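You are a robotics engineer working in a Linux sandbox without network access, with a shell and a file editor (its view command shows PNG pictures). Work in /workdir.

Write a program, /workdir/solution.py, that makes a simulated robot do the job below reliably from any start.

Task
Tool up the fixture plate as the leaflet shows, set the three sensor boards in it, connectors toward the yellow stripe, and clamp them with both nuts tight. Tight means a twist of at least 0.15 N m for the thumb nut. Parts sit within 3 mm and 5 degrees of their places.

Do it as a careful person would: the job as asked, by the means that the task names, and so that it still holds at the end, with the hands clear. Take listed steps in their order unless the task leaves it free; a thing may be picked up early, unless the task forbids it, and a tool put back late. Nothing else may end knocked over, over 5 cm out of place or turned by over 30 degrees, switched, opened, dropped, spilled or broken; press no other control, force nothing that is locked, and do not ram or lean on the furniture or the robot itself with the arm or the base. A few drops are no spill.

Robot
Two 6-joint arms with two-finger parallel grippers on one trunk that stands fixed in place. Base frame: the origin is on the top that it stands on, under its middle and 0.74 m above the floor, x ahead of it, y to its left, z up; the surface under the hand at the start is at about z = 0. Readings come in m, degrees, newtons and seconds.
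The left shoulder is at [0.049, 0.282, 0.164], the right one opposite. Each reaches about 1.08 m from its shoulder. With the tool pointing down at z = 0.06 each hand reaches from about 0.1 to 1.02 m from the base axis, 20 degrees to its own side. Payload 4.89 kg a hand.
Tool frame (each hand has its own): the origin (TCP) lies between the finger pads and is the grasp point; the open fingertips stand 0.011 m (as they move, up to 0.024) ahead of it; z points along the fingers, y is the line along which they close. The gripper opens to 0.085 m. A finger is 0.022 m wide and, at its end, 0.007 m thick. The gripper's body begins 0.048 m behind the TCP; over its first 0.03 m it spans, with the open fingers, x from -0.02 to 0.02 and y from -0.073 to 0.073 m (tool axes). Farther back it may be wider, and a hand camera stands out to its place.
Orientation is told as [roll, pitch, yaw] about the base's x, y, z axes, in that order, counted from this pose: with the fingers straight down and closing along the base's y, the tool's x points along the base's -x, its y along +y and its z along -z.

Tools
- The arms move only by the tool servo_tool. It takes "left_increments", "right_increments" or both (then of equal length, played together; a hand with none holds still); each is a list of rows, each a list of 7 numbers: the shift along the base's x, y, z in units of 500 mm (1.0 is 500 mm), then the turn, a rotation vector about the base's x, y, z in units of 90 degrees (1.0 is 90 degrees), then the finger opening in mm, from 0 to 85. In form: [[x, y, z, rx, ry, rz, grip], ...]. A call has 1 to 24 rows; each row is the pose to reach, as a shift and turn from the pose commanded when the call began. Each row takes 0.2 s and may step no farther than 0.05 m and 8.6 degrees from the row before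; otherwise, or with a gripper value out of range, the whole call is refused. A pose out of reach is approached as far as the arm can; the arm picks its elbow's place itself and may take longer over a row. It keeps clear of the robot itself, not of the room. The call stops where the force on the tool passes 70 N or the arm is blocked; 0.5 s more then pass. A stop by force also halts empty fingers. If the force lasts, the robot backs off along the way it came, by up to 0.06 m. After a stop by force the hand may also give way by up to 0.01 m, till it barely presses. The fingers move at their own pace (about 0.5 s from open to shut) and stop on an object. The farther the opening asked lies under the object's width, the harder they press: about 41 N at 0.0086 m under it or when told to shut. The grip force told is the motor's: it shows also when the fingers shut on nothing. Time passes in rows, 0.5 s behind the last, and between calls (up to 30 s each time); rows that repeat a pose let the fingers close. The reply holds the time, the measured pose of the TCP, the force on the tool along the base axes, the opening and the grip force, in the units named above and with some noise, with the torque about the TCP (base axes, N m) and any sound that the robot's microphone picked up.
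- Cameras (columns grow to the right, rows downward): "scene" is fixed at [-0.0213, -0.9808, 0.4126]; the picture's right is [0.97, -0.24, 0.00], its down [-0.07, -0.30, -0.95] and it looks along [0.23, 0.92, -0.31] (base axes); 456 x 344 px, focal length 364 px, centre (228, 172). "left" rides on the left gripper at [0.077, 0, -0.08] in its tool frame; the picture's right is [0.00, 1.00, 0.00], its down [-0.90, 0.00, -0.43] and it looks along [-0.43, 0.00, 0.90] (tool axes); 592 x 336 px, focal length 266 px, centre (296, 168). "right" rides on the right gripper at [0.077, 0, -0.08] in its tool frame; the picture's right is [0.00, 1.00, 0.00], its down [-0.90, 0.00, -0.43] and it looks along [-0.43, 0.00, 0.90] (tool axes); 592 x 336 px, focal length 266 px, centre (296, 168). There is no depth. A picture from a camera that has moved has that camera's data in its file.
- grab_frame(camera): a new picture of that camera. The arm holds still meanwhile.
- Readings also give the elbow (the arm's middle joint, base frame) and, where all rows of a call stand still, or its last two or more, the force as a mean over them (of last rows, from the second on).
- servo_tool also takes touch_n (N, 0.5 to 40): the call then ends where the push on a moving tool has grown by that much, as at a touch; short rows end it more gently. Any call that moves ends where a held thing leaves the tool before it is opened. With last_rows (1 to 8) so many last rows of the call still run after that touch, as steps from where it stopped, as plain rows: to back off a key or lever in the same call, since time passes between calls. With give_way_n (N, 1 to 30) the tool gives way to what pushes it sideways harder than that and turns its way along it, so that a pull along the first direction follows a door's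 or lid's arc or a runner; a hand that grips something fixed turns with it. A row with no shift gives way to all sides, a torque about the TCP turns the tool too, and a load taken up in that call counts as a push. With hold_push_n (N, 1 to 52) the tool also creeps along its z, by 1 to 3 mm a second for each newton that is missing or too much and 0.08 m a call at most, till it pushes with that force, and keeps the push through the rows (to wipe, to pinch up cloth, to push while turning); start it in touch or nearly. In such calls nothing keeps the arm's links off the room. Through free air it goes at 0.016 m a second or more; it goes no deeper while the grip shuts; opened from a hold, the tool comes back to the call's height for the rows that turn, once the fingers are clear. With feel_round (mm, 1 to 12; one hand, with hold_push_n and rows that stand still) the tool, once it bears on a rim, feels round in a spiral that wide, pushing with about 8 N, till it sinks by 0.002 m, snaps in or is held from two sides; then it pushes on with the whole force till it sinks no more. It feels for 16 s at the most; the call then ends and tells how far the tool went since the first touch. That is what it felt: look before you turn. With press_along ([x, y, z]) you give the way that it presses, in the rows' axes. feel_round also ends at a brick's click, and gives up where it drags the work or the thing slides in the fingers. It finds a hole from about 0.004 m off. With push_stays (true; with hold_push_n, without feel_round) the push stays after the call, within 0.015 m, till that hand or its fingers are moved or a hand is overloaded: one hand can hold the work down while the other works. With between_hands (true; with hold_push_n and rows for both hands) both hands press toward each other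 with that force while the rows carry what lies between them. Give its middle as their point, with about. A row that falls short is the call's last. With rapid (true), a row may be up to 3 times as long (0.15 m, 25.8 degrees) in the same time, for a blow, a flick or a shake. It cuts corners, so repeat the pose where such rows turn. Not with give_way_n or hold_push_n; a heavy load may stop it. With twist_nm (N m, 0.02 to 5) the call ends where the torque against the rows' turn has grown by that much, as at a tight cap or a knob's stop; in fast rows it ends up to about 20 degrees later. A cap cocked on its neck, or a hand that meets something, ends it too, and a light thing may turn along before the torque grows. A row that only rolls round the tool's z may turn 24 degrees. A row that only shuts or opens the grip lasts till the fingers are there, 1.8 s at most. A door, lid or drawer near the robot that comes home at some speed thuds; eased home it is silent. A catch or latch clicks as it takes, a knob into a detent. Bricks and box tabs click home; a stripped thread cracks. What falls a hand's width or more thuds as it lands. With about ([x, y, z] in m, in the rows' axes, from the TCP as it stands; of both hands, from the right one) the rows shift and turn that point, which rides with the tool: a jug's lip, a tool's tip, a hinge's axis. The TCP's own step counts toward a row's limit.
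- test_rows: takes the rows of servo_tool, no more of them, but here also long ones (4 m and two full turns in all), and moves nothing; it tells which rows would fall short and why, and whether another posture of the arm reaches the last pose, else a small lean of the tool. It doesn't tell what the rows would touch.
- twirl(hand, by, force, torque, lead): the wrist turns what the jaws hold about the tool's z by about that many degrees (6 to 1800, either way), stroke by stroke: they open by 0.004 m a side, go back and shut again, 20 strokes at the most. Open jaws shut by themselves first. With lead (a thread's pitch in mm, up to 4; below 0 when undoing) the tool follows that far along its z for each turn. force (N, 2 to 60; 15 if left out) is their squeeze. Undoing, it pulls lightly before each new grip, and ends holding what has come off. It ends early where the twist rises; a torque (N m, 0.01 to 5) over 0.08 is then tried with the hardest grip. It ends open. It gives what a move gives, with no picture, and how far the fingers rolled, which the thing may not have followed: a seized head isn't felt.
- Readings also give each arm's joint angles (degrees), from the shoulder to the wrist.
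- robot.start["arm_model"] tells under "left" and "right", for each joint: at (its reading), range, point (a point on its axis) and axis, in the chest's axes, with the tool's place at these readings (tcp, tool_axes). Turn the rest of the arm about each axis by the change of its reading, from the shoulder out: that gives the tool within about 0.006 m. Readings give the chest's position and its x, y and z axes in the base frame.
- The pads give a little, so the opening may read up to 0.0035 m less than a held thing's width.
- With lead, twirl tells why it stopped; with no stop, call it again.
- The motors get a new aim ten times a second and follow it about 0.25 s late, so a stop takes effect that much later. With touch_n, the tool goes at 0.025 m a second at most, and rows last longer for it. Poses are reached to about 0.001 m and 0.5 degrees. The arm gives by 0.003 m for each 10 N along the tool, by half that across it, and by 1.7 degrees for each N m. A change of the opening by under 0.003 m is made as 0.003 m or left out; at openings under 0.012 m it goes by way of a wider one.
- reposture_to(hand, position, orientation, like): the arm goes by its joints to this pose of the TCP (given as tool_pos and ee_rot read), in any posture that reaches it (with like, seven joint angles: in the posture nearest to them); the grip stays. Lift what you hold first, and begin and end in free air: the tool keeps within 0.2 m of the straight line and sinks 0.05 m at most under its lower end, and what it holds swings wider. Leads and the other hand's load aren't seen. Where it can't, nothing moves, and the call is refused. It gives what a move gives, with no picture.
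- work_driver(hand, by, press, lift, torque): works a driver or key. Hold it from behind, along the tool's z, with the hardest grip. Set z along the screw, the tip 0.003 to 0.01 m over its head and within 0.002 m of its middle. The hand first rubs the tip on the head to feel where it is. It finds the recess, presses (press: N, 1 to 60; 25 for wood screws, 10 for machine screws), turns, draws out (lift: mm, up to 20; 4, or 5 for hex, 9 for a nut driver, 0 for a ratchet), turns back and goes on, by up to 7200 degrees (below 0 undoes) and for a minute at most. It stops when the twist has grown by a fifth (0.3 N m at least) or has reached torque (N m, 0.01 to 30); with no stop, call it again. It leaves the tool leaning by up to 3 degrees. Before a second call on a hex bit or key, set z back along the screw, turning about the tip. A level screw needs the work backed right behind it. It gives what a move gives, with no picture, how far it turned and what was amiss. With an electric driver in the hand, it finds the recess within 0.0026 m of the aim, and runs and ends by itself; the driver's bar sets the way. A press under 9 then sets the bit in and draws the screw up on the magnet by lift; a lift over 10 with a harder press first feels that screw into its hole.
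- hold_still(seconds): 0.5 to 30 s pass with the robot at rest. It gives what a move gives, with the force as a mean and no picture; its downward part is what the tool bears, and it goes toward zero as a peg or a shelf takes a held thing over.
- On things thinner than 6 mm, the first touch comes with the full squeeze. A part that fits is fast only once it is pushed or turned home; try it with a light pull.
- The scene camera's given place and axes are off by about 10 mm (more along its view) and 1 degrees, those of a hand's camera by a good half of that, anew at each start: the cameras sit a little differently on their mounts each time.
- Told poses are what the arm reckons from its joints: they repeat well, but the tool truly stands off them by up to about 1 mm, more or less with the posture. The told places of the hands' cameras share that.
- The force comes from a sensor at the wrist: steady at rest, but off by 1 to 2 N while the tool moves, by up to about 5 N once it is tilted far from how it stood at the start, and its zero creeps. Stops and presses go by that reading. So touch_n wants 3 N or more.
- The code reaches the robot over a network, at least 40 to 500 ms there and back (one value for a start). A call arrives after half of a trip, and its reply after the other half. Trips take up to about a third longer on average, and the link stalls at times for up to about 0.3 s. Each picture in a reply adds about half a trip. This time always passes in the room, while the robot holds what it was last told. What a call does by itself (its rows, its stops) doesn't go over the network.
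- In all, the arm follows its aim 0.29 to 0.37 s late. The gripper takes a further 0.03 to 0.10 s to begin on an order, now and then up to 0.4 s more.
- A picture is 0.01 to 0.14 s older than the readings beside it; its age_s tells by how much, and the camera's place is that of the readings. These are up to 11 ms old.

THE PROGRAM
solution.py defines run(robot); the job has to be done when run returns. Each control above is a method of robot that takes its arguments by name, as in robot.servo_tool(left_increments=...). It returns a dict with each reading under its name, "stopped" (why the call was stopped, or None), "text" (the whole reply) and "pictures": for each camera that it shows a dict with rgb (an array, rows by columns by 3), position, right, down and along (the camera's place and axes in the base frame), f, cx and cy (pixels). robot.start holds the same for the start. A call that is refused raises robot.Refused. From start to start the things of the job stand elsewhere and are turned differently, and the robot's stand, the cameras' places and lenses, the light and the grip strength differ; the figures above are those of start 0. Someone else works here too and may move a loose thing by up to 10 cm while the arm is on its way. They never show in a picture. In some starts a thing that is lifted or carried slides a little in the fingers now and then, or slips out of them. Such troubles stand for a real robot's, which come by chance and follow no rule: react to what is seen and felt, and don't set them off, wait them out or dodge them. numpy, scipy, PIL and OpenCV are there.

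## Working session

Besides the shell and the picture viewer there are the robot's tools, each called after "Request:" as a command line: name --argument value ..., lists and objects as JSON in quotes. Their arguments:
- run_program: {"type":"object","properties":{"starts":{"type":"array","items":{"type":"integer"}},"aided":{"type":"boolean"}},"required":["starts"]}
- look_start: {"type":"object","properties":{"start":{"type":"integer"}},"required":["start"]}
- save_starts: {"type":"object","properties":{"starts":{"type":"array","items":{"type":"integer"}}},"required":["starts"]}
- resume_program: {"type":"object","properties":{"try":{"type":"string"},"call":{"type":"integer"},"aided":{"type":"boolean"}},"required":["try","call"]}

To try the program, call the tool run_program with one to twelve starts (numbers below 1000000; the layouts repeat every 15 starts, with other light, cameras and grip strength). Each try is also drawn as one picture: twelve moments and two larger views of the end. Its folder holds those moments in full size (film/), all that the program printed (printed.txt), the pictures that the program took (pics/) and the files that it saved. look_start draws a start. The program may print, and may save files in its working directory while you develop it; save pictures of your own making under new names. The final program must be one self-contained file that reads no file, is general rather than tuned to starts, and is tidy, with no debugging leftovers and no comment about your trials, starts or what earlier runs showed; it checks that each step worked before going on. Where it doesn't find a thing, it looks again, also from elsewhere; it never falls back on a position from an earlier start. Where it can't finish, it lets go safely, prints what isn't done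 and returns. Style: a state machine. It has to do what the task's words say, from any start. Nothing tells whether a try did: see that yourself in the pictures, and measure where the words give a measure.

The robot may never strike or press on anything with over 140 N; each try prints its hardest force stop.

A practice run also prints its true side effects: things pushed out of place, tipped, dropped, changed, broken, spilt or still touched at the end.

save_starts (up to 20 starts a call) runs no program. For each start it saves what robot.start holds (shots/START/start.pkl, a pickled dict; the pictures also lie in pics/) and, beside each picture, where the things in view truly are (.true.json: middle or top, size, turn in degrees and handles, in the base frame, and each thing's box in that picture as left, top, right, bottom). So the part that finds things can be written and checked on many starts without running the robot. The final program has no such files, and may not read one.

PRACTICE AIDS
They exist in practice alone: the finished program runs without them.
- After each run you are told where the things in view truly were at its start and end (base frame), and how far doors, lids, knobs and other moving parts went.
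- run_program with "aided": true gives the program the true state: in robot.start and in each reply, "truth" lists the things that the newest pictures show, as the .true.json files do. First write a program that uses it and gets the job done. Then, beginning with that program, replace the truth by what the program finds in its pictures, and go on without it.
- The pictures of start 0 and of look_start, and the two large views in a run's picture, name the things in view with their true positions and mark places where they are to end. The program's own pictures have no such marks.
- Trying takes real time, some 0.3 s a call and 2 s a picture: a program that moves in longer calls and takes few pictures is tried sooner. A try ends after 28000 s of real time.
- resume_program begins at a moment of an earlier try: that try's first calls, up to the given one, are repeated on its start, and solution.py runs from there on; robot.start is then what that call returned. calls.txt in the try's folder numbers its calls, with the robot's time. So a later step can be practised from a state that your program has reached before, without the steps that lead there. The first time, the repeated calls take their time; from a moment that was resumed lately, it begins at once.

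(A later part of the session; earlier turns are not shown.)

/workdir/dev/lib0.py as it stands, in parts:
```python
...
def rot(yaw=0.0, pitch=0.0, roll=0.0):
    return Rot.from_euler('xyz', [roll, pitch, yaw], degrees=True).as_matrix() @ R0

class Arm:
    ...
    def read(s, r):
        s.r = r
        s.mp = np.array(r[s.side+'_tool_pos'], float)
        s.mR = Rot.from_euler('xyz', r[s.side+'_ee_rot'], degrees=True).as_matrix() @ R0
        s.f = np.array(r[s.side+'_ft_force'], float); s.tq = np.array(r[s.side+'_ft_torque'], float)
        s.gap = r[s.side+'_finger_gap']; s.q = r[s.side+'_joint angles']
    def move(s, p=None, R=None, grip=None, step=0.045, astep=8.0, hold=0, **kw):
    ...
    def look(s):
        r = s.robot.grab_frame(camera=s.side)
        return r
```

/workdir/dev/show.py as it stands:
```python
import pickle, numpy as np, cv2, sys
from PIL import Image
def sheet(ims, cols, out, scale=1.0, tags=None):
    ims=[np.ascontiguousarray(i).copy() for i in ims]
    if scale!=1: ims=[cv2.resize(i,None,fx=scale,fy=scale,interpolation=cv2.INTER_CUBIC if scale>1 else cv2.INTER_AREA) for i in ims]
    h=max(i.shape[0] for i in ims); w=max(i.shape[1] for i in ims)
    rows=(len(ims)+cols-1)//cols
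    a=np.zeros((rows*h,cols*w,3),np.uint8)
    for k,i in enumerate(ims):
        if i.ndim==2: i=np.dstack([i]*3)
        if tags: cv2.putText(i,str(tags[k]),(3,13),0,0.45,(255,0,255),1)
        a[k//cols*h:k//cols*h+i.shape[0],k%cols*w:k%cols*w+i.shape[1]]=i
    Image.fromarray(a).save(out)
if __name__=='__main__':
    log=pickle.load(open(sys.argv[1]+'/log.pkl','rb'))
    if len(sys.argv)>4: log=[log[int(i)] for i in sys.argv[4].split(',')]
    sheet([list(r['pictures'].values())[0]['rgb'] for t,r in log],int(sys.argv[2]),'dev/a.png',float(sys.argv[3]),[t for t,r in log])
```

Request:
run_program --starts '[1,2,3,4,5,6,7]' --aided true

```text
start 1: the program ran to its end; ended at 40 s after 28 calls; force stops 0; side effects: none; picture: runs/006_start1/film.png
truly, at the start (base frame, m): support pin middle [0.579, -0.353, 0.012], turned -86.0 degrees; stop block middle [0.432, -0.171, 0.011], turned 107.0 degrees; stop block middle [0.356, 0.186, 0.011], turned -53.0 degrees; sensor board middle [0.151, 0.275, 0.006], turned 129.0 degrees; stop block middle [0.375, 0.393, 0.011], turned 65.0 degrees; stop block middle [0.481, -0.023, 0.011], turned 141.0 degrees; sensor board middle [0.467, 0.338, 0.006], turned -114.0 degrees; support pin middle [0.399, -0.345, 0.012], turned 19.0 degrees; stop block middle [0.449, 0.257, 0.011], turned 174.0 degrees; stop block middle [0.371, 0.269, 0.011], turned -113.0 degrees; sensor board middle [0.212, 0.094, 0.024], turned -117.0 degrees; hold-down bar middle [0.448, -0.398, 0.008], turned -180.0 degrees; spacer sleeve middle [0.197, -0.37, 0.01], turned -110.0 degrees; thumb nut middle [0.164, -0.215, 0.01], turned 15.0 degrees; thumb nut middle [0.43, -0.537, 0.01], turned -112.0 degrees; leaflet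 middle [0.641, -0.105, 0.133], turned -91.0 degrees
truly, at the end (base frame, m): stop block middle [0.356, 0.186, 0.011], turned -53.0 degrees; sensor board middle [0.151, 0.275, 0.006], turned 129.0 degrees; stop block middle [0.375, 0.393, 0.011], turned 65.0 degrees; stop block middle [0.481, -0.023, 0.011], turned 141.0 degrees; sensor board middle [0.467, 0.338, 0.006], turned -114.0 degrees; stop block middle [0.449, 0.257, 0.011], turned 174.0 degrees; stop block middle [0.371, 0.269, 0.011], turned -113.0 degrees; sensor board middle [0.212, 0.094, 0.024], turned -117.0 degrees; hold-down bar middle [0.448, -0.398, 0.008], turned -180.0 degrees; spacer sleeve middle [0.197, -0.37, 0.01], turned -110.0 degrees; thumb nut middle [0.164, -0.215, 0.01], turned 15.0 degrees; board rest middle [0.239, 0.201, 0.009], turned -87.0 degrees

start 2: the program ran to its end; ended at 41 s after 28 calls; force stops 0; side effects: none; picture: runs/006_start2/film.png
truly, at the start (base frame, m): stop block middle [0.302, 0.049, 0.011], turned -19.0 degrees; stop block middle [0.416, 0.04, 0.011], turned -72.0 degrees; support pin middle [0.363, -0.325, 0.012], turned -6.0 degrees; stop block middle [0.271, 0.151, 0.011], turned 147.0 degrees; stop block middle [0.399, 0.225, 0.011], turned 168.0 degrees; sensor board middle [0.105, 0.278, 0.006], turned -41.0 degrees; support pin middle [0.22, -0.33, 0.012], turned 83.0 degrees; stop block middle [0.457, 0.349, 0.011], turned 99.0 degrees; stop block middle [0.484, 0.255, 0.011], turned 172.0 degrees; sensor board middle [0.453, 0.112, 0.006], turned -93.0 degrees; hold-down bar middle [0.455, -0.162, 0.008], turned -79.0 degrees; spacer sleeve middle [0.153, -0.376, 0.01], turned 24.0 degrees; thumb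 nut middle [0.332, -0.538, 0.01], turned 162.0 degrees; thumb nut middle [0.319, -0.413, 0.01], turned -82.0 degrees; leaflet middle [0.631, -0.134, 0.133], turned -92.0 degrees; black antistatic tote middle [0.61, 0.29, 0.028], turned -90.0 degrees
truly, at the end (base frame, m): support pin middle [0.145, -0.269, 0.012], turned -54.0 degrees; stop block middle [0.302, 0.049, 0.011], turned -19.0 degrees; stop block middle [0.416, 0.04, 0.011], turned -72.0 degrees; sensor board middle [0.335, 0.354, 0.006], turned 125.0 degrees; support pin middle [0.363, -0.325, 0.012], turned -6.0 degrees; stop block middle [0.271, 0.151, 0.011], turned 147.0 degrees; stop block middle [0.399, 0.225, 0.011], turned 168.0 degrees; sensor board middle [0.105, 0.278, 0.006], turned -41.0 degrees; support pin middle [0.22, -0.33, 0.012], turned 83.0 degrees; stop block middle [0.457, 0.349, 0.011], turned 99.0 degrees; stop block middle [0.484, 0.255, 0.011], turned 172.0 degrees; sensor board middle [0.453, 0.112, 0.006], turned -93.0 degrees; hold-down bar middle [0.455, -0.162, 0.008], turned -79.0 degrees; spacer sleeve middle [0.153, -0.376, 0.01], turned 24.0 degrees; spacer sleeve middle [0.176, -0.23, 0.01], turned -71.0 degrees; thumb nut middle [0.332, -0.538, 0.01], turned 162.0 degrees

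start 3: the program ran to its end; ended at 44 s after 28 calls; force stops 0; side effects: none; picture: runs/006_start3/film.png
truly, at the start (base frame, m): support pin middle [0.315, -0.449, 0.012], turned -123.0 degrees; stop block middle [0.405, 0.122, 0.011], turned -24.0 degrees; support pin middle [0.363, -0.503, 0.012], turned 1.0 degrees; stop block middle [0.199, 0.415, 0.011], turned -111.0 degrees; stop block middle [0.362, 0.257, 0.011], turned -83.0 degrees; sensor board middle [0.139, 0.244, 0.009], turned -148.0 degrees; support pin middle [0.274, -0.32, 0.012], turned 27.0 degrees; stop block middle [0.452, 0.391, 0.011], turned 98.0 degrees; sensor board middle [0.402, 0.07, 0.006], turned 75.0 degrees; hold-down bar middle [0.388, -0.153, 0.008], turned -101.0 degrees; spacer sleeve middle [0.445, -0.34, 0.01], turned -65.0 degrees; thumb nut middle [0.204, -0.307, 0.01], turned -171.0 degrees; thumb nut middle [0.233, -0.594, 0.01], turned -49.0 degrees; price list book middle [0.56, -0.51, 0.008], turned -84.0 degrees; leaflet middle [0.579, -0.03, 0.133], turned -91.0 degrees; black antistatic tote middle [0.56, 0.34, 0.028], turned -90.0 degrees
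truly, at the end (base frame, m): support pin middle [0.315, -0.449, 0.012], turned -123.0 degrees; stop block middle [0.405, 0.122, 0.011], turned -24.0 degrees; stop block middle [0.007, 0.098, 0.011], turned -40.0 degrees; sensor board middle [0.295, 0.113, 0.006], turned -3.0 degrees; support pin middle [0.363, -0.503, 0.012], turned 1.0 degrees; stop block middle [0.199, 0.415, 0.011], turned -111.0 degrees; stop block middle [0.362, 0.257, 0.011], turned -83.0 degrees; sensor board middle [0.139, 0.244, 0.009], turned -148.0 degrees; support pin middle [0.274, -0.32, 0.012], turned 27.0 degrees; stop block middle [0.283, 0.41, 0.011], turned -8.0 degrees; stop block middle [0.452, 0.391, 0.011], turned 98.0 degrees; sensor board middle [0.402, 0.07, 0.006], turned 75.0 degrees; hold-down bar middle [0.388, -0.153, 0.008], turned -101.0 degrees; spacer sleeve middle [0.048, -0.243, 0.01], turned 127.0 degrees; spacer sleeve middle [0.445, -0.34, 0.01], turned -65.0 degrees; thumb nut middle [0.204, -0.307, 0.01], turned -171.0 degrees

start 4: the program ran to its end; ended at 45 s after 28 calls; force stops 0; side effects: none; picture: runs/006_start4/film.png
truly, at the start (base frame, m): support pin middle [0.259, -0.39, 0.012], turned -173.0 degrees; stop block middle [0.389, 0.212, 0.011], turned 162.0 degrees; stop block middle [0.103, -0.131, 0.011], turned 117.0 degrees; support pin middle [0.381, -0.485, 0.012], turned -127.0 degrees; stop block middle [0.195, 0.219, 0.011], turned 117.0 degrees; stop block middle [0.167, 0.077, 0.011], turned -140.0 degrees; sensor board middle [0.183, 0.135, 0.009], turned -108.0 degrees; support pin middle [0.31, -0.544, 0.012], turned -159.0 degrees; stop block middle [0.416, 0.332, 0.011], turned -9.0 degrees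; stop block middle [0.16, 0.301, 0.011], turned 63.0 degrees; sensor board middle [0.487, 0.082, 0.006], turned -17.0 degrees; hold-down bar middle [0.252, -0.331, 0.008], turned 2.0 degrees; spacer sleeve middle [0.376, -0.412, 0.01], turned -31.0 degrees; spacer sleeve middle [0.318, -0.421, 0.01], turned 91.0 degrees; thumb nut middle [0.432, -0.283, 0.01], turned -176.0 degrees; thumb nut middle [0.444, -0.418, 0.01], turned 133.0 degrees
truly, at the end (base frame, m): support pin middle [0.259, -0.39, 0.012], turned -173.0 degrees; stop block middle [0.103, -0.131, 0.011], turned 117.0 degrees; sensor board middle [0.243, 0.263, 0.02], turned -104.0 degrees; support pin middle [0.381, -0.485, 0.012], turned -127.0 degrees; stop block middle [0.195, 0.219, 0.011], turned 117.0 degrees; stop block middle [0.167, 0.077, 0.011], turned -140.0 degrees; sensor board middle [0.183, 0.135, 0.009], turned -108.0 degrees; support pin middle [0.31, -0.544, 0.012], turned -159.0 degrees; stop block middle [0.16, 0.301, 0.011], turned 63.0 degrees; sensor board middle [0.487, 0.082, 0.006], turned -17.0 degrees; hold-down bar middle [0.252, -0.331, 0.008], turned 2.0 degrees; spacer sleeve middle [0.376, -0.412, 0.01], turned -31.0 degrees; spacer sleeve middle [0.318, -0.421, 0.01], turned 91.0 degrees; thumb nut middle [0.432, -0.283, 0.01], turned -176.0 degrees; thumb nut middle [0.444, -0.418, 0.01], turned 133.0 degrees; board rest middle [0.265, 0.162, 0.009], turned -103.0 degrees

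start 5: the program ran to its end; ended at 51 s after 28 calls; force stops 0; side effects: none; picture: runs/006_start5/film.png
truly, at the start (base frame, m): support pin middle [0.495, -0.463, 0.012], turned -11.0 degrees; stop block middle [0.456, 0.164, 0.011], turned 1.0 degrees; support pin middle [0.449, -0.442, 0.012], turned 38.0 degrees; stop block middle [0.447, -0.055, 0.011], turned -103.0 degrees; stop block middle [0.353, 0.194, 0.011], turned 158.0 degrees; sensor board middle [0.435, 0.062, 0.006], turned 48.0 degrees; support pin middle [0.351, -0.595, 0.012], turned 141.0 degrees; stop block middle [0.489, 0.275, 0.011], turned -29.0 degrees; stop block middle [0.383, 0.271, 0.011], turned 83.0 degrees; hold-down bar middle [0.349, -0.361, 0.008], turned -12.0 degrees; thumb nut middle [0.353, -0.518, 0.01], turned 142.0 degrees; leaflet middle [0.625, -0.129, 0.133], turned -91.0 degrees; black antistatic tote middle [0.61, 0.29, 0.028], turned -90.0 degrees
truly, at the end (base frame, m): sensor board middle [0.18, 0.256, 0.006], turned 3.0 degrees; stop block middle [0.353, 0.194, 0.011], turned 158.0 degrees; stop block middle [0.383, 0.271, 0.011], turned 83.0 degrees; sensor board middle [0.293, 0.352, 0.009], turned 125.0 degrees; hold-down bar middle [0.349, -0.361, 0.008], turned -12.0 degrees; spacer sleeve middle [0.169, -0.34, 0.01], turned 132.0 degrees; board rest middle [0.264, 0.191, 0.009], turned -90.0 degrees; lamp frame middle [0.305, 0.94, 0.006], turned -90.0 degrees

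start 6: the program ran to its end; ended at 41 s after 28 calls; force stops 0; side effects: none; picture: runs/006_start6/film.png
truly, at the start (base frame, m): stop block middle [0.394, 0.206, 0.011], turned 149.0 degrees; stop block middle [0.324, 0.145, 0.011], turned 14.0 degrees; sensor board middle [0.451, 0.33, 0.006], turned -3.0 degrees; stop block middle [0.316, 0.231, 0.011], turned -102.0 degrees; stop block middle [0.467, 0.126, 0.011], turned -44.0 degrees; sensor board middle [0.224, 0.238, 0.024], turned -25.0 degrees; stop block middle [0.369, 0.365, 0.011], turned -119.0 degrees; stop block middle [0.484, 0.0, 0.011], turned -140.0 degrees; sensor board middle [0.433, -0.112, 0.006], turned 143.0 degrees; hold-down bar middle [0.052, -0.208, 0.008], turned 80.0 degrees; thumb nut middle [0.344, -0.43, 0.01], turned 74.0 degrees; leaflet middle [0.637, -0.123, 0.133], turned -91.0 degrees; black antistatic tote middle [0.61, 0.34, 0.028], turned -90.0 degrees; price list book middle [0.61, -0.51, 0.008], turned -84.0 degrees
truly, at the end (base frame, m): support pin middle [0.191, -0.171, 0.012], turned -113.0 degrees; stop block middle [0.324, 0.145, 0.011], turned 14.0 degrees; sensor board middle [0.451, 0.33, 0.006], turned -3.0 degrees; stop block middle [0.316, 0.231, 0.011], turned -102.0 degrees; stop block middle [0.467, 0.126, 0.011], turned -44.0 degrees; sensor board middle [0.224, 0.238, 0.024], turned -25.0 degrees; stop block middle [0.369, 0.365, 0.011], turned -119.0 degrees; stop block middle [0.484, 0.0, 0.011], turned -140.0 degrees; hold-down bar middle [0.052, -0.208, 0.008], turned 80.0 degrees; spacer sleeve middle [0.165, -0.458, 0.01], turned 85.0 degrees; thumb nut middle [0.344, -0.43, 0.01], turned 74.0 degrees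; thumb nut middle [0.344, -0.523, 0.01], turned 1.0 degrees; board rest middle [0.165, 0.166, 0.009], turned -114.0 degrees

start 7: the program ran to its end; ended at 51 s after 28 calls; force stops 0; side effects: none; picture: runs/006_start7/film.png
truly, at the start (base frame, m): stop block middle [0.45, 0.063, 0.011], turned 124.0 degrees; stop block middle [0.138, 0.201, 0.011], turned 78.0 degrees; sensor board middle [0.239, 0.261, 0.023], turned 33.0 degrees; support pin middle [0.11, -0.209, 0.012], turned -151.0 degrees; stop block middle [0.35, 0.159, 0.011], turned -131.0 degrees; stop block middle [0.435, 0.274, 0.011], turned -2.0 degrees; sensor board middle [0.356, 0.339, 0.006], turned 91.0 degrees; stop block middle [0.416, 0.404, 0.011], turned -45.0 degrees; stop block middle [0.458, 0.202, 0.011], turned 117.0 degrees; sensor board middle [0.166, 0.041, 0.006], turned 29.0 degrees; hold-down bar middle [0.404, -0.265, 0.008], turned 2.0 degrees; spacer sleeve middle [0.324, -0.325, 0.01], turned -9.0 degrees; thumb nut middle [0.398, -0.394, 0.01], turned 90.0 degrees; thumb nut middle [0.493, -0.34, 0.01], turned 115.0 degrees; leaflet middle [0.625, 0.011, 0.133], turned -93.0 degrees; black antistatic tote middle [0.61, 0.39, 0.028], turned -90.0 degrees
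truly, at the end (base frame, m): support pin middle [0.16, -0.329, 0.012], turned -167.0 degrees; stop block middle [0.45, 0.063, 0.011], turned 124.0 degrees; stop block middle [0.138, 0.201, 0.011], turned 78.0 degrees; sensor board middle [0.239, 0.261, 0.023], turned 33.0 degrees; support pin middle [0.11, -0.209, 0.012], turned -151.0 degrees; stop block middle [0.35, 0.159, 0.011], turned -131.0 degrees; stop block middle [0.435, 0.274, 0.011], turned -2.0 degrees; sensor board middle [0.356, 0.339, 0.006], turned 91.0 degrees; stop block middle [0.416, 0.404, 0.011], turned -45.0 degrees; stop block middle [0.458, 0.202, 0.011], turned 117.0 degrees; sensor board middle [0.166, 0.041, 0.006], turned 29.0 degrees; hold-down bar middle [0.404, -0.265, 0.008], turned 2.0 degrees; thumb nut middle [0.493, -0.34, 0.01], turned 115.0 degrees; board rest middle [0.256, 0.296, 0.009], turned -88.0 degrees; leaflet middle [0.625, 0.011, 0.133], turned -93.0 degrees
```

Request:
run_program --starts '[8,9,10,11,12,13,14]' --aided true

```text
start 8: the program ran to its end; ended at 42 s after 28 calls; force stops 0; side effects: none; picture: runs/007_start8/film.png
truly, at the start (base frame, m): support pin middle [0.246, -0.596, 0.012], turned -25.0 degrees; stop block middle [0.374, 0.16, 0.011], turned -147.0 degrees; stop block middle [0.499, -0.059, 0.011], turned -84.0 degrees; sensor board middle [0.369, 0.371, 0.006], turned -130.0 degrees; support pin middle [0.413, -0.145, 0.012], turned -33.0 degrees; stop block middle [0.403, 0.275, 0.011], turned -97.0 degrees; support pin middle [0.285, -0.389, 0.012], turned 168.0 degrees; stop block middle [0.351, 0.244, 0.011], turned 105.0 degrees; stop block middle [0.438, -0.037, 0.011], turned -72.0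 degrees; sensor board middle [0.498, 0.069, 0.006], turned 180.0 degrees; hold-down bar middle [0.467, -0.263, 0.008], turned 83.0 degrees; spacer sleeve middle [0.403, -0.502, 0.01], turned -97.0 degrees; thumb nut middle [0.402, -0.354, 0.01], turned 153.0 degrees; thumb nut middle [0.338, -0.396, 0.01], turned -40.0 degrees; black antistatic tote middle [0.61, 0.29, 0.028], turned -90.0 degrees; leaflet middle [0.634, -0.14, 0.133], turned -90.0 degrees
truly, at the end (base frame, m): support pin middle [0.246, -0.596, 0.012], turned -25.0 degrees; stop block middle [0.374, 0.16, 0.011], turned -147.0 degrees; stop block middle [0.499, -0.059, 0.011], turned -84.0 degrees; sensor board middle [0.369, 0.371, 0.006], turned -130.0 degrees; stop block middle [0.134, 0.123, 0.011], turned -77.0 degrees; stop block middle [0.403, 0.275, 0.011], turned -97.0 degrees; sensor board middle [0.175, 0.015, 0.006], turned 168.0 degrees; support pin middle [0.285, -0.389, 0.012], turned 168.0 degrees; stop block middle [0.351, 0.244, 0.011], turned 105.0 degrees; stop block middle [0.438, -0.037, 0.011], turned -72.0 degrees; sensor board middle [0.498, 0.069, 0.006], turned 180.0 degrees; hold-down bar middle [0.467, -0.263, 0.008], turned 83.0 degrees; spacer sleeve middle [0.117, -0.224, 0.01], turned 107.0 degrees; spacer sleeve middle [0.403, -0.502, 0.01], turned -97.0 degrees; thumb nut middle [0.402, -0.354, 0.01], turned 153.0 degrees; thumb nut middle [0.338, -0.396, 0.01], turned -40.0 degrees

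start 9: the program ran to its end; ended at 45 s after 28 calls; force stops 0; side effects: none; picture: runs/007_start9/film.png
truly, at the start (base frame, m): stop block middle [0.383, 0.625, 0.011], turned 50.0 degrees; stop block middle [0.462, 0.242, 0.011], turned -141.0 degrees; sensor board middle [0.31, 0.405, 0.025], turned 128.0 degrees; stop block middle [0.415, 0.481, 0.011], turned -179.0 degrees; stop block middle [0.259, 0.654, 0.011], turned 2.0 degrees; sensor board middle [0.176, 0.246, 0.006], turned -89.0 degrees; stop block middle [0.55, 0.411, 0.011], turned 118.0 degrees; stop block middle [0.443, 0.528, 0.011], turned 174.0 degrees; sensor board middle [0.44, 0.373, 0.006], turned 9.0 degrees; hold-down bar middle [0.457, 0.009, 0.008], turned 83.0 degrees; leaflet middle [0.641, 0.125, 0.133], turned -91.0 degrees; black antistatic tote middle [0.61, 0.59, 0.028], turned -90.0 degrees; board rest middle [0.278, 0.458, 0.009], turned -84.0 degrees; price list book middle [0.61, -0.26, 0.008], turned -84.0 degrees
truly, at the end (base frame, m): stop block middle [0.383, 0.625, 0.011], turned 50.0 degrees; stop block middle [0.462, 0.242, 0.011], turned -141.0 degrees; sensor board middle [0.31, 0.405, 0.025], turned 128.0 degrees; support pin middle [0.334, -0.143, 0.012], turned -83.0 degrees; stop block middle [0.415, 0.481, 0.011], turned -179.0 degrees; stop block middle [0.259, 0.654, 0.011], turned 2.0 degrees; sensor board middle [0.176, 0.246, 0.006], turned -89.0 degrees; stop block middle [0.55, 0.411, 0.011], turned 118.0 degrees; stop block middle [0.443, 0.528, 0.011], turned 174.0 degrees; sensor board middle [0.44, 0.373, 0.006], turned 9.0 degrees; hold-down bar middle [0.457, 0.009, 0.008], turned 83.0 degrees; spacer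 sleeve middle [0.163, -0.091, 0.01], turned -1.0 degrees; spacer sleeve middle [0.261, -0.057, 0.01], turned 118.0 degrees; thumb nut middle [0.087, -0.21, 0.01], turned 104.0 degrees; thumb nut middle [0.328, -0.063, 0.01], turned -178.0 degrees; pin holder middle [0.255, -0.185, 0.008], turned -90.0 degrees

start 10: the program ran to its end; ended at 46 s after 28 calls; force stops 0; side effects: none; picture: runs/007_start10/film.png
truly, at the start (base frame, m): support pin middle [0.46, -0.335, 0.012], turned 97.0 degrees; stop block middle [0.388, 0.302, 0.011], turned -99.0 degrees; stop block middle [0.174, 0.207, 0.011], turned -146.0 degrees; sensor board middle [0.285, 0.419, 0.026], turned 125.0 degrees; support pin middle [0.351, -0.155, 0.012], turned 104.0 degrees; stop block middle [0.398, 0.602, 0.011], turned 50.0 degrees; stop block middle [0.469, 0.172, 0.011], turned -87.0 degrees; sensor board middle [0.454, 0.469, 0.006], turned 176.0 degrees; support pin middle [0.357, -0.206, 0.012], turned -104.0 degrees; stop block middle [0.384, 0.437, 0.011], turned -129.0 degrees; stop block middle [0.566, 0.272, 0.011], turned -41.0 degrees; sensor board middle [0.19, 0.375, 0.006], turned 172.0 degrees; hold-down bar middle [0.435, -0.042, 0.008], turned 73.0 degrees; spacer sleeve middle [0.36, -0.386, 0.01], turned 14.0 degrees; spacer sleeve middle [0.332, -0.248, 0.01], turned 60.0 degrees; thumb nut middle [0.26, -0.133, 0.01], turned 170.0 degrees
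truly, at the end (base frame, m): support pin middle [0.46, -0.335, 0.012], turned 97.0 degrees; stop block middle [0.388, 0.302, 0.011], turned -99.0 degrees; stop block middle [0.174, 0.207, 0.011], turned -146.0 degrees; sensor board middle [0.285, 0.419, 0.026], turned 125.0 degrees; support pin middle [0.351, -0.155, 0.012], turned 104.0 degrees; stop block middle [0.398, 0.602, 0.011], turned 50.0 degrees; stop block middle [0.469, 0.172, 0.011], turned -87.0 degrees; sensor board middle [0.454, 0.469, 0.006], turned 176.0 degrees; support pin middle [0.357, -0.206, 0.012], turned -104.0 degrees; stop block middle [0.384, 0.437, 0.011], turned -129.0 degrees; stop block middle [0.566, 0.272, 0.011], turned -41.0 degrees; sensor board middle [0.19, 0.375, 0.006], turned 172.0 degrees; hold-down bar middle [0.435, -0.042, 0.008], turned 73.0 degrees; spacer sleeve middle [0.36, -0.386, 0.01], turned 14.0 degrees; spacer sleeve middle [0.332, -0.248, 0.01], turned 60.0 degrees; thumb nut middle [0.26, -0.133, 0.01], turned 170.0 degrees

start 11: the program ran to its end; ended at 42 s after 28 calls; force stops 0; side effects: none; picture: runs/007_start11/film.png
truly, at the start (base frame, m): support pin middle [0.471, -0.417, 0.012], turned 2.0 degrees; stop block middle [0.491, -0.041, 0.011], turned 98.0 degrees; stop block middle [0.1, 0.183, 0.011], turned 67.0 degrees; sensor board middle [0.428, 0.007, 0.009], turned -134.0 degrees; support pin middle [0.375, -0.517, 0.012], turned 117.0 degrees; stop block middle [0.485, 0.164, 0.011], turned -47.0 degrees; stop block middle [0.402, 0.2, 0.011], turned -179.0 degrees; sensor board middle [0.456, 0.345, 0.006], turned -139.0 degrees; stop block middle [0.2, 0.363, 0.011], turned 164.0 degrees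; sensor board middle [0.388, 0.134, 0.006], turned -66.0 degrees; hold-down bar middle [0.298, -0.365, 0.008], turned -3.0 degrees; spacer sleeve middle [0.429, -0.292, 0.01], turned -176.0 degrees; spacer sleeve middle [0.499, -0.528, 0.01], turned -98.0 degrees; thumb nut middle [0.534, -0.415, 0.01], turned 117.0 degrees; thumb nut middle [0.141, -0.585, 0.01], turned -131.0 degrees; price list book middle [0.61, -0.56, 0.008], turned -84.0 degrees
truly, at the end (base frame, m): support pin middle [0.471, -0.417, 0.012], turned 2.0 degrees; stop block middle [0.491, -0.041, 0.011], turned 98.0 degrees; stop block middle [0.1, 0.183, 0.011], turned 67.0 degrees; sensor board middle [0.428, 0.007, 0.009], turned -134.0 degrees; support pin middle [0.375, -0.517, 0.012], turned 117.0 degrees; stop block middle [0.485, 0.164, 0.011], turned -47.0 degrees; stop block middle [0.402, 0.2, 0.011], turned -179.0 degrees; sensor board middle [0.456, 0.345, 0.006], turned -139.0 degrees; support pin middle [0.183, -0.271, 0.012], turned -10.0 degrees; stop block middle [0.2, 0.363, 0.011], turned 164.0 degrees; stop block middle [0.176, 0.019, 0.011], turned -148.0 degrees; sensor board middle [0.388, 0.134, 0.006], turned -66.0 degrees; hold-down bar middle [0.298, -0.365, 0.008], turned -3.0 degrees; spacer sleeve middle [0.429, -0.292, 0.01], turned -176.0 degrees; spacer sleeve middle [0.499, -0.528, 0.01], turned -98.0 degrees; thumb nut middle [0.534, -0.415, 0.01], turned 117.0 degrees

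start 12: the program ran to its end; ended at 43 s after 28 calls; force stops 0; side effects: none; picture: runs/007_start12/film.png
truly, at the start (base frame, m): support pin middle [0.384, -0.153, 0.012], turned -98.0 degrees; stop block middle [0.444, 0.207, 0.011], turned -133.0 degrees; sensor board middle [0.298, 0.381, 0.006], turned 99.0 degrees; support pin middle [0.298, -0.574, 0.012], turned 168.0 degrees; stop block middle [0.411, -0.004, 0.011], turned -71.0 degrees; stop block middle [0.346, 0.128, 0.011], turned 147.0 degrees; support pin middle [0.31, -0.393, 0.012], turned -54.0 degrees; stop block middle [0.352, 0.231, 0.011], turned 49.0 degrees; stop block middle [0.439, 0.102, 0.011], turned -37.0 degrees; sensor board middle [0.427, 0.354, 0.006], turned -9.0 degrees; hold-down bar middle [0.092, -0.287, 0.008], turned 163.0 degrees; spacer sleeve middle [0.431, -0.395, 0.01], turned -160.0 degrees; spacer sleeve middle [0.286, -0.47, 0.01], turned -94.0 degrees; thumb nut middle [0.303, -0.304, 0.01], turned 47.0 degrees; thumb nut middle [0.393, -0.231, 0.01], turned -161.0 degrees; leaflet middle [0.591, -0.059, 0.133], turned -90.0 degrees
truly, at the end (base frame, m): support pin middle [0.384, -0.153, 0.012], turned -98.0 degrees; stop block middle [0.005, 0.195, 0.011], turned -135.0 degrees; stop block middle [0.444, 0.207, 0.011], turned -133.0 degrees; sensor board middle [0.298, 0.381, 0.006], turned 99.0 degrees; support pin middle [0.298, -0.574, 0.012], turned 168.0 degrees; stop block middle [0.411, -0.004, 0.011], turned -71.0 degrees; stop block middle [0.346, 0.128, 0.011], turned 147.0 degrees; sensor board middle [0.127, -0.048, 0.006], turned 130.0 degrees; support pin middle [0.31, -0.393, 0.012], turned -54.0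 degrees; stop block middle [0.352, 0.231, 0.011], turned 49.0 degrees; stop block middle [0.439, 0.102, 0.011], turned -37.0 degrees; sensor board middle [0.427, 0.354, 0.006], turned -9.0 degrees; hold-down bar middle [0.092, -0.287, 0.008], turned 163.0 degrees; spacer sleeve middle [0.431, -0.395, 0.01], turned -160.0 degrees; spacer sleeve middle [0.286, -0.47, 0.01], turned -94.0 degrees; thumb nut middle [0.303, -0.304, 0.01], turned 47.0 degrees

start 13: the program ran to its end; ended at 39 s after 28 calls; force stops 0; side effects: none; picture: runs/007_start13/film.png
truly, at the start (base frame, m): support pin middle [0.416, -0.517, 0.012], turned -122.0 degrees; stop block middle [0.426, -0.088, 0.011], turned 38.0 degrees; sensor board middle [0.398, 0.172, 0.006], turned 123.0 degrees; support pin middle [0.422, -0.23, 0.012], turned -40.0 degrees; stop block middle [0.434, 0.052, 0.011], turned 90.0 degrees; stop block middle [0.462, 0.281, 0.011], turned 105.0 degrees; stop block middle [0.108, 0.224, 0.011], turned 103.0 degrees; stop block middle [0.416, 0.452, 0.011], turned 124.0 degrees; hold-down bar middle [0.362, -0.324, 0.008], turned 2.0 degrees; spacer sleeve middle [0.382, -0.441, 0.01], turned 124.0 degrees; spacer sleeve middle [0.349, -0.484, 0.01], turned 148.0 degrees; thumb nut middle [0.496, -0.178, 0.01], turned -78.0 degrees; thumb nut middle [0.314, -0.387, 0.01], turned -140.0 degrees; leaflet middle [0.64, -0.035, 0.133], turned -90.0 degrees; price list book middle [0.61, -0.51, 0.008], turned -84.0 degrees; black antistatic tote middle [0.61, 0.34, 0.028], turned -90.0 degrees
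truly, at the end (base frame, m): support pin middle [0.416, -0.517, 0.012], turned -122.0 degrees; stop block middle [0.426, -0.088, 0.011], turned 38.0 degrees; stop block middle [0.434, 0.052, 0.011], turned 90.0 degrees; stop block middle [0.462, 0.281, 0.011], turned 105.0 degrees; sensor board middle [0.262, 0.401, 0.006], turned 36.0 degrees; support pin middle [0.179, -0.191, 0.012], turned 37.0 degrees; stop block middle [0.108, 0.224, 0.011], turned 103.0 degrees; stop block middle [0.416, 0.452, 0.011], turned 124.0 degrees; sensor board middle [0.282, 0.206, 0.024], turned 102.0 degrees; hold-down bar middle [0.362, -0.324, 0.008], turned 2.0 degrees; spacer sleeve middle [0.382, -0.441, 0.01], turned 124.0 degrees; spacer sleeve middle [0.349, -0.484, 0.01], turned 148.0 degrees; thumb nut middle [0.496, -0.178, 0.01], turned -78.0 degrees; thumb nut middle [0.314, -0.387, 0.01], turned -140.0 degrees; board rest middle [0.267, 0.218, 0.009], turned -101.0 degrees; lamp holder middle [0.43, 0.95, 0.008], turned -90.0 degrees

start 14: the program ran to its end; ended at 43 s after 28 calls; force stops 0; side effects: none; picture: runs/007_start14/film.png
truly, at the start (base frame, m): support pin middle [0.458, -0.058, 0.012], turned -95.0 degrees; stop block middle [0.48, -0.198, 0.011], turned -80.0 degrees; stop block middle [0.459, 0.009, 0.011], turned 58.0 degrees; sensor board middle [0.166, 0.236, 0.006], turned -77.0 degrees; support pin middle [0.316, -0.39, 0.012], turned -31.0 degrees; stop block middle [0.368, 0.223, 0.011], turned 143.0 degrees; stop block middle [0.459, 0.153, 0.011], turned 117.0 degrees; sensor board middle [0.441, 0.075, 0.006], turned -143.0 degrees; support pin middle [0.362, -0.421, 0.012], turned -125.0 degrees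; stop block middle [0.484, 0.262, 0.011], turned -133.0 degrees; stop block middle [0.345, 0.381, 0.011], turned -8.0 degrees; sensor board middle [0.316, 0.313, 0.006], turned -82.0 degrees; hold-down bar middle [0.343, -0.325, 0.008], turned 7.0 degrees; spacer sleeve middle [0.081, -0.541, 0.01], turned 25.0 degrees; spacer sleeve middle [0.428, -0.402, 0.01], turned -118.0 degrees; thumb nut middle [0.361, -0.47, 0.01], turned 64.0 degrees
truly, at the end (base frame, m): stop block middle [0.48, -0.198, 0.011], turned -80.0 degrees; stop block middle [0.459, 0.009, 0.011], turned 58.0 degrees; sensor board middle [0.166, 0.236, 0.006], turned -77.0 degrees; support pin middle [0.316, -0.39, 0.012], turned -31.0 degrees; stop block middle [0.368, 0.223, 0.011], turned 143.0 degrees; stop block middle [0.459, 0.153, 0.011], turned 117.0 degrees; sensor board middle [0.441, 0.075, 0.006], turned -143.0 degrees; support pin middle [0.362, -0.421, 0.012], turned -125.0 degrees; stop block middle [0.484, 0.262, 0.011], turned -133.0 degrees; stop block middle [0.345, 0.381, 0.011], turned -8.0 degrees; sensor board middle [0.316, 0.313, 0.006], turned -82.0 degrees; hold-down bar middle [0.343, -0.325, 0.008], turned 7.0 degrees; spacer sleeve middle [0.081, -0.541, 0.01], turned 25.0 degrees; spacer sleeve middle [0.428, -0.402, 0.01], turned -118.0 degrees; thumb nut middle [0.361, -0.47, 0.01], turned 64.0 degrees; thumb nut middle [0.177, -0.392, 0.01], turned -142.0 degrees
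```

```bash
ls /workdir/runs
```

```text
002_start1
003_start0
004_start0
005_start0
006_start1
006_start2
006_start3
006_start4
006_start5
006_start6
006_start7
007_start10
007_start11
007_start12
007_start13
007_start14
007_start8
007_start9
```

```bash
cd /workdir; mkdir -p data; cp runs/005_start0/log.pkl data/survey0.pkl; for s in 1 2 3 4 5 6 7; do cp runs/006_start$s/log.pkl data/survey$s.pkl; done; for s in 8 9 10 11 12 13 14; do cp runs/007_start$s/log.pkl data/survey$s.pkl; done
cat > dev/ortho.py <<'E'
import pickle, numpy as np, cv2, sys
sys.path.insert(0,'dev'); from show import sheet
def ortho(pic, x0,x1,y0,y1,res,z=0.005):
    xs=np.arange(x0,x1,res); ys=np.arange(y0,y1,res)
    X,Y=np.meshgrid(xs,ys,indexing='ij')
    P=np.dstack([X,Y,X*0+z])-pic['position']
    d=P@pic['along']; u=P@pic['right']/d*pic['f']+pic['cx']; v=P@pic['down']/d*pic['f']+pic['cy']
    im=cv2.remap(pic['rgb'],u.astype('f4'),v.astype('f4'),cv2.INTER_CUBIC)
    ok=(d>0)&(u>0)&(u<591)&(v>0)&(v<335)&~((v>215)&(abs(u-296)>85)&(abs(u-296)<260))
    return im,ok,np.linalg.norm(P[...,:2],axis=2)
if __name__=='__main__':
  out=[]
  for s in range(15):
    log=pickle.load(open(f'data/survey{s}.pkl','rb'))
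    best=None
    for t,r in log:
        im,ok,dist=ortho(list(r['pictures'].values())[0],-0.08,0.64,-0.70,0.70,0.0022)
        dist=np.where(ok,dist-(0.15 if t=='f' else 0)*(np.arange(im.shape[0])[:,None]<110),9)
        if best is None: best=dist; M=im.copy()*ok[...,None]
        m=dist<best; M[m]=im[m]; best=np.minimum(best,dist)
    out.append(M.astype('u1'))
  sheet(out,3,'dev/a.png',1,range(15))
E
python3 dev/ortho.py
python3 - <<'E'
import pickle,json
T={}
for s in range(15):
    log=pickle.load(open(f'/workdir/data/survey{s}.pkl','rb')); seen={}
    for t,r in log:
        for x in r['truth']: seen[(x['name'],tuple(x['centre']))]=x
    T[s]=list(seen.values())
    import collections
    print(s,[sum(x['name']==n for x in T[s]) for n in('support pin','stop block','sensor board','spacer sleeve','hold-down bar','thumb nut')],[(x['centre'],x['tilt'],x['foot_top_z']) for x in T[s] if x['name']=='sensor board' and x['centre'][2]>0.007],[(x['name'],x['centre'],x['size'],x['yaw']) for x in T[s] if 'plate' in x['name']])
json.dump(T,open('/workdir/data/truth.json','w'))
print(set((x['name'],tuple(x['size'])) for s in T for x in T[s]))
E
```

```text
0 [3, 6, 3, 2, 1, 2] [] []
1 [3, 6, 3, 2, 1, 2] [([0.212, 0.094, 0.024], 0, [0.018, 0.031])] []
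2 [3, 6, 3, 2, 1, 2] [] []
3 [3, 6, 3, 2, 1, 2] [([0.139, 0.244, 0.009], 6, [0.0, 0.018])] []
4 [3, 6, 3, 2, 1, 2] [([0.243, 0.263, 0.02], 21, [0.0, 0.041]), ([0.183, 0.135, 0.009], 4, [0.0, 0.018])] []
5 [3, 6, 3, 2, 1, 2] [([0.293, 0.352, 0.009], 6, [0.0, 0.018])] []
6 [3, 6, 3, 2, 1, 1] [([0.224, 0.238, 0.024], 0, [0.018, 0.031])] []
7 [3, 6, 3, 2, 1, 2] [([0.239, 0.261, 0.023], 16, [0.005, 0.041])] []
8 [3, 6, 3, 2, 1, 2] [] []
9 [3, 6, 3, 2, 1, 2] [([0.31, 0.405, 0.025], 18, [0.005, 0.045])] []
10 [3, 6, 3, 2, 1, 1] [([0.285, 0.419, 0.026], 18, [0.005, 0.046])] []
11 [3, 6, 3, 2, 1, 2] [([0.428, 0.007, 0.009], 4, [0.0, 0.017])] []
12 [3, 6, 3, 2, 1, 2] [] []
13 [3, 6, 3, 2, 1, 2] [([0.282, 0.206, 0.024], 0, [0.018, 0.031])] []
14 [3, 6, 3, 2, 1, 2] [] []
{('pin holder', (0.13, 0.044, 0.016)), ('spot lamp', (0.022, 0.022, 0.047)), ('hold-down bar', (0.302, 0.022, 0.015)), ('sensor board', (0.05, 0.08, 0.012)), ('support pin', (0.014, 0.014, 0.024)), ('thumb nut', (0.026, 0.026, 0.02)), ('leaflet', (0.42, 0.193, 0.265)), ('price list book', (0.21, 0.148, 0.016)), ('black antistatic tote', (0.2, 0.14, 0.055)), ('board rest', (0.24, 0.072, 0.018)), ('stop block', (0.06, 0.026, 0.021)), ('spacer sleeve', (0.018, 0.018, 0.019)), ('lamp frame', (0.128, 0.128, 0.012))}
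```

View /workdir/dev/a.png

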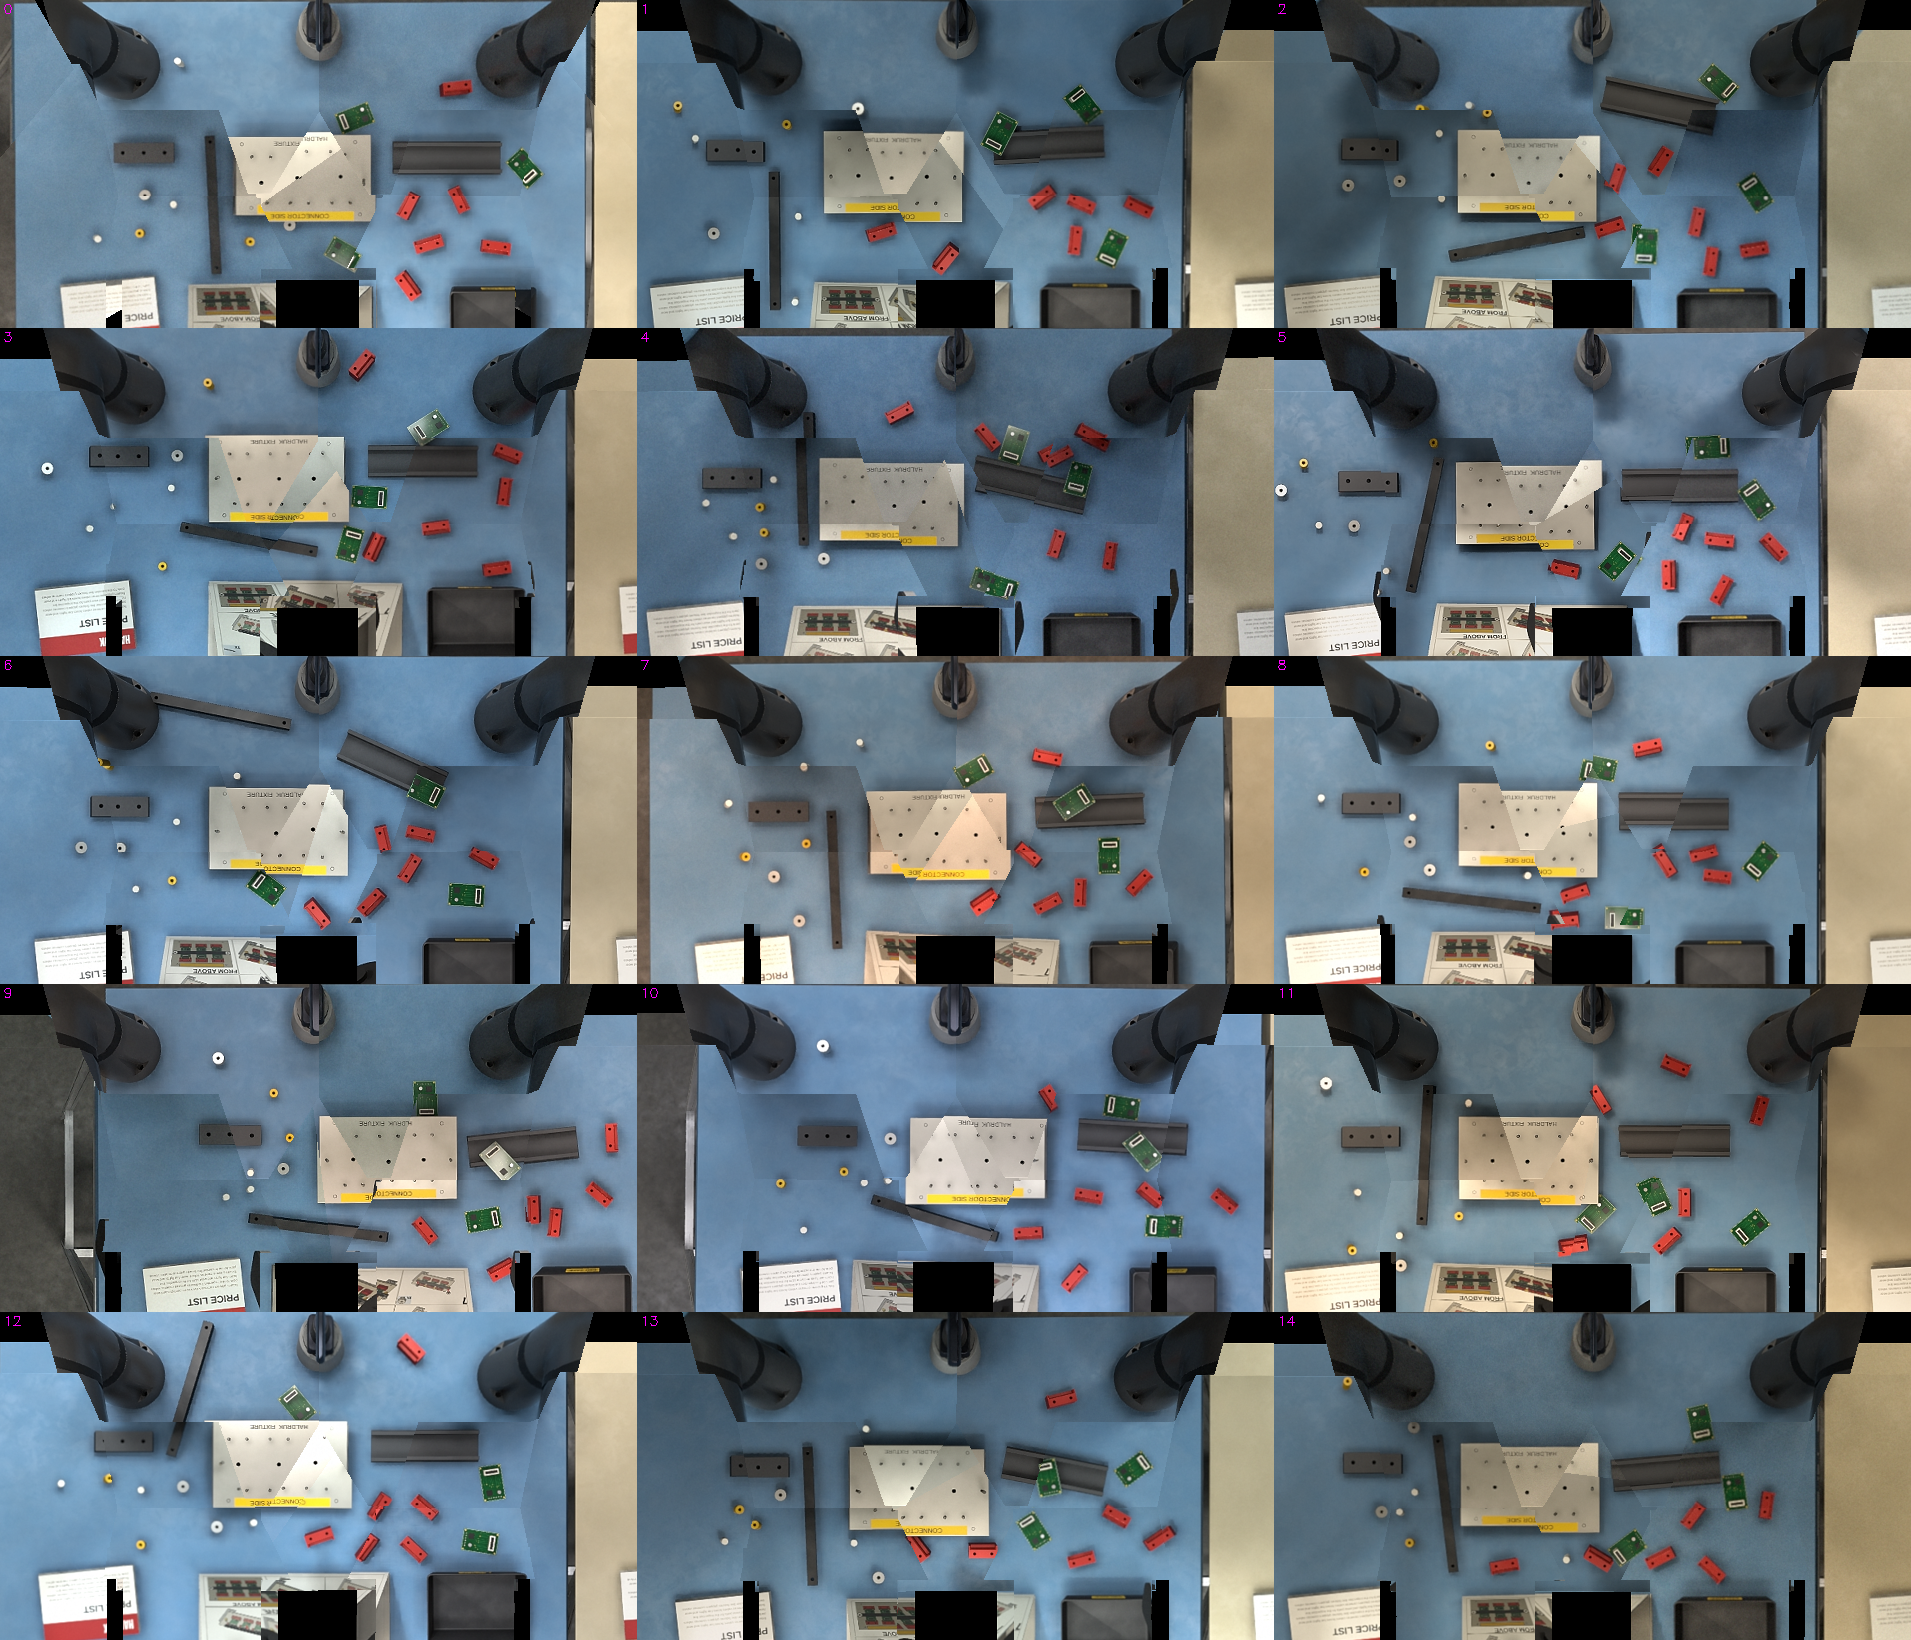

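```bash
cd /workdir
cat dev/lib0.py > solution.py; cat >> solution.py <<'E'

ALONG=np.array([-0.43,0,0.903]); CAM=np.array([0.077,0,-0.08])
def aim(t, dist, yaw, pitch, roll=0):
    R=rot(yaw,pitch,roll); d=R@(ALONG+np.array([0.9,0,0.43])*0.12); d/=np.linalg.norm(d)
    return np.array(t)-d*dist-R@CAM, R
def run(robot):
    L, R = Arm(robot,'left'), Arm(robot,'right')
    log=[]
    def snap(a, tag):
        a.move(hold=1); r=a.look(); r['arm']=a.r; r['side']=a.side; log.append((tag,r))
    def park(a,s):
        a.move([a.p[0],a.p[1],0.3]); a.move([0.35,0.55*s,0.3],rot(0,0))
    for a,s in ((L,1),(R,-1)):
        a.move([a.p[0]-0.05,a.p[1],0.40]); a.move([0.35,0.55*s,0.3],rot(0,0))
    for a,s in ((L,1),(R,-1)):
        pc=[0.30,-0.035,0.035]
        for dist,yaw,pitch,roll in ((0.32,0,20,0),(0.22,0,20,0),(0.24,0,0,0),(0.26,-45*s,0,0),(0.26,-90*s,0,0),(0.30,-90*s,20,0),(0.26,-135*s,10,0),(0.25,-60*s,-15,0),(0.25,0,0,20),(0.25,0,0,-20),(0.26,45*s,10,0),(0.26,90*s,10,0),(0.26,45*s,30,0)):
            a.move(*aim(pc,dist,yaw,pitch,roll)); snap(a,'cal')
        a.move(*aim(pc,0.3,0,0))
        for g in (85,60,50,26,14,0,85):
            a.move(grip=g,hold=4); snap(a,'fing%d'%g)
        park(a,s)
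    for tag,t,a,yaws in (('block',[0.452,0.247,0.01],L,(17,107,-73,-163)),('board',[0.287,0.456,0.005],L,(-47,43)),('pin',[0.37,-0.32,0.012],R,(80,)),('sleeve',[0.431,-0.393,0.01],R,(0,)),('nut',[0.347,-0.382,0.01],R,(80,)),('bar',[0.369+0.13,-0.235+0.007,0.01],R,(80,)),('bar',[0.369,-0.235,0.01],R,(80,))):
        for yaw in yaws:
            a.move(*aim(t,0.25,yaw,0)); 
            a.move(*aim(t,0.115,yaw,15)); snap(a,tag)
            a.move(*aim(t,0.25,yaw,0))
            a.move(*aim(t,0.17,yaw,-35)); print(a.p,a.mp); snap(a,tag)
            a.move(*aim(t,0.25,yaw,0))
    pickle.dump(log,open('log.pkl','wb'))
E
python3 - <<'E'
exec(open('/workdir/solution.py').read())
for d,p in((0.115,15),(0.17,-35),(0.22,20),(0.24,0)): print(aim([0,0,0.01],d,0,p)[0])
E
```

```text
[0.04636978 0.         0.02756488]
[-0.02794147  0.          0.08941894]
[0.05021636 0.         0.12842706]
[0.00029109 0.         0.15741096]
```

```bash
cd /workdir; sed -i 's/aim(t,0.115,yaw,15)/aim(t,0.13,yaw,15)/; s/aim(t,0.17,yaw,-35)); print(a.p,a.mp);/aim(t,0.16,yaw,-28));/; s/0.369+0.13,-0.235+0.007/0.369+0.11,-0.235+0.007/' solution.py; echo ok
```

```text
ok
```

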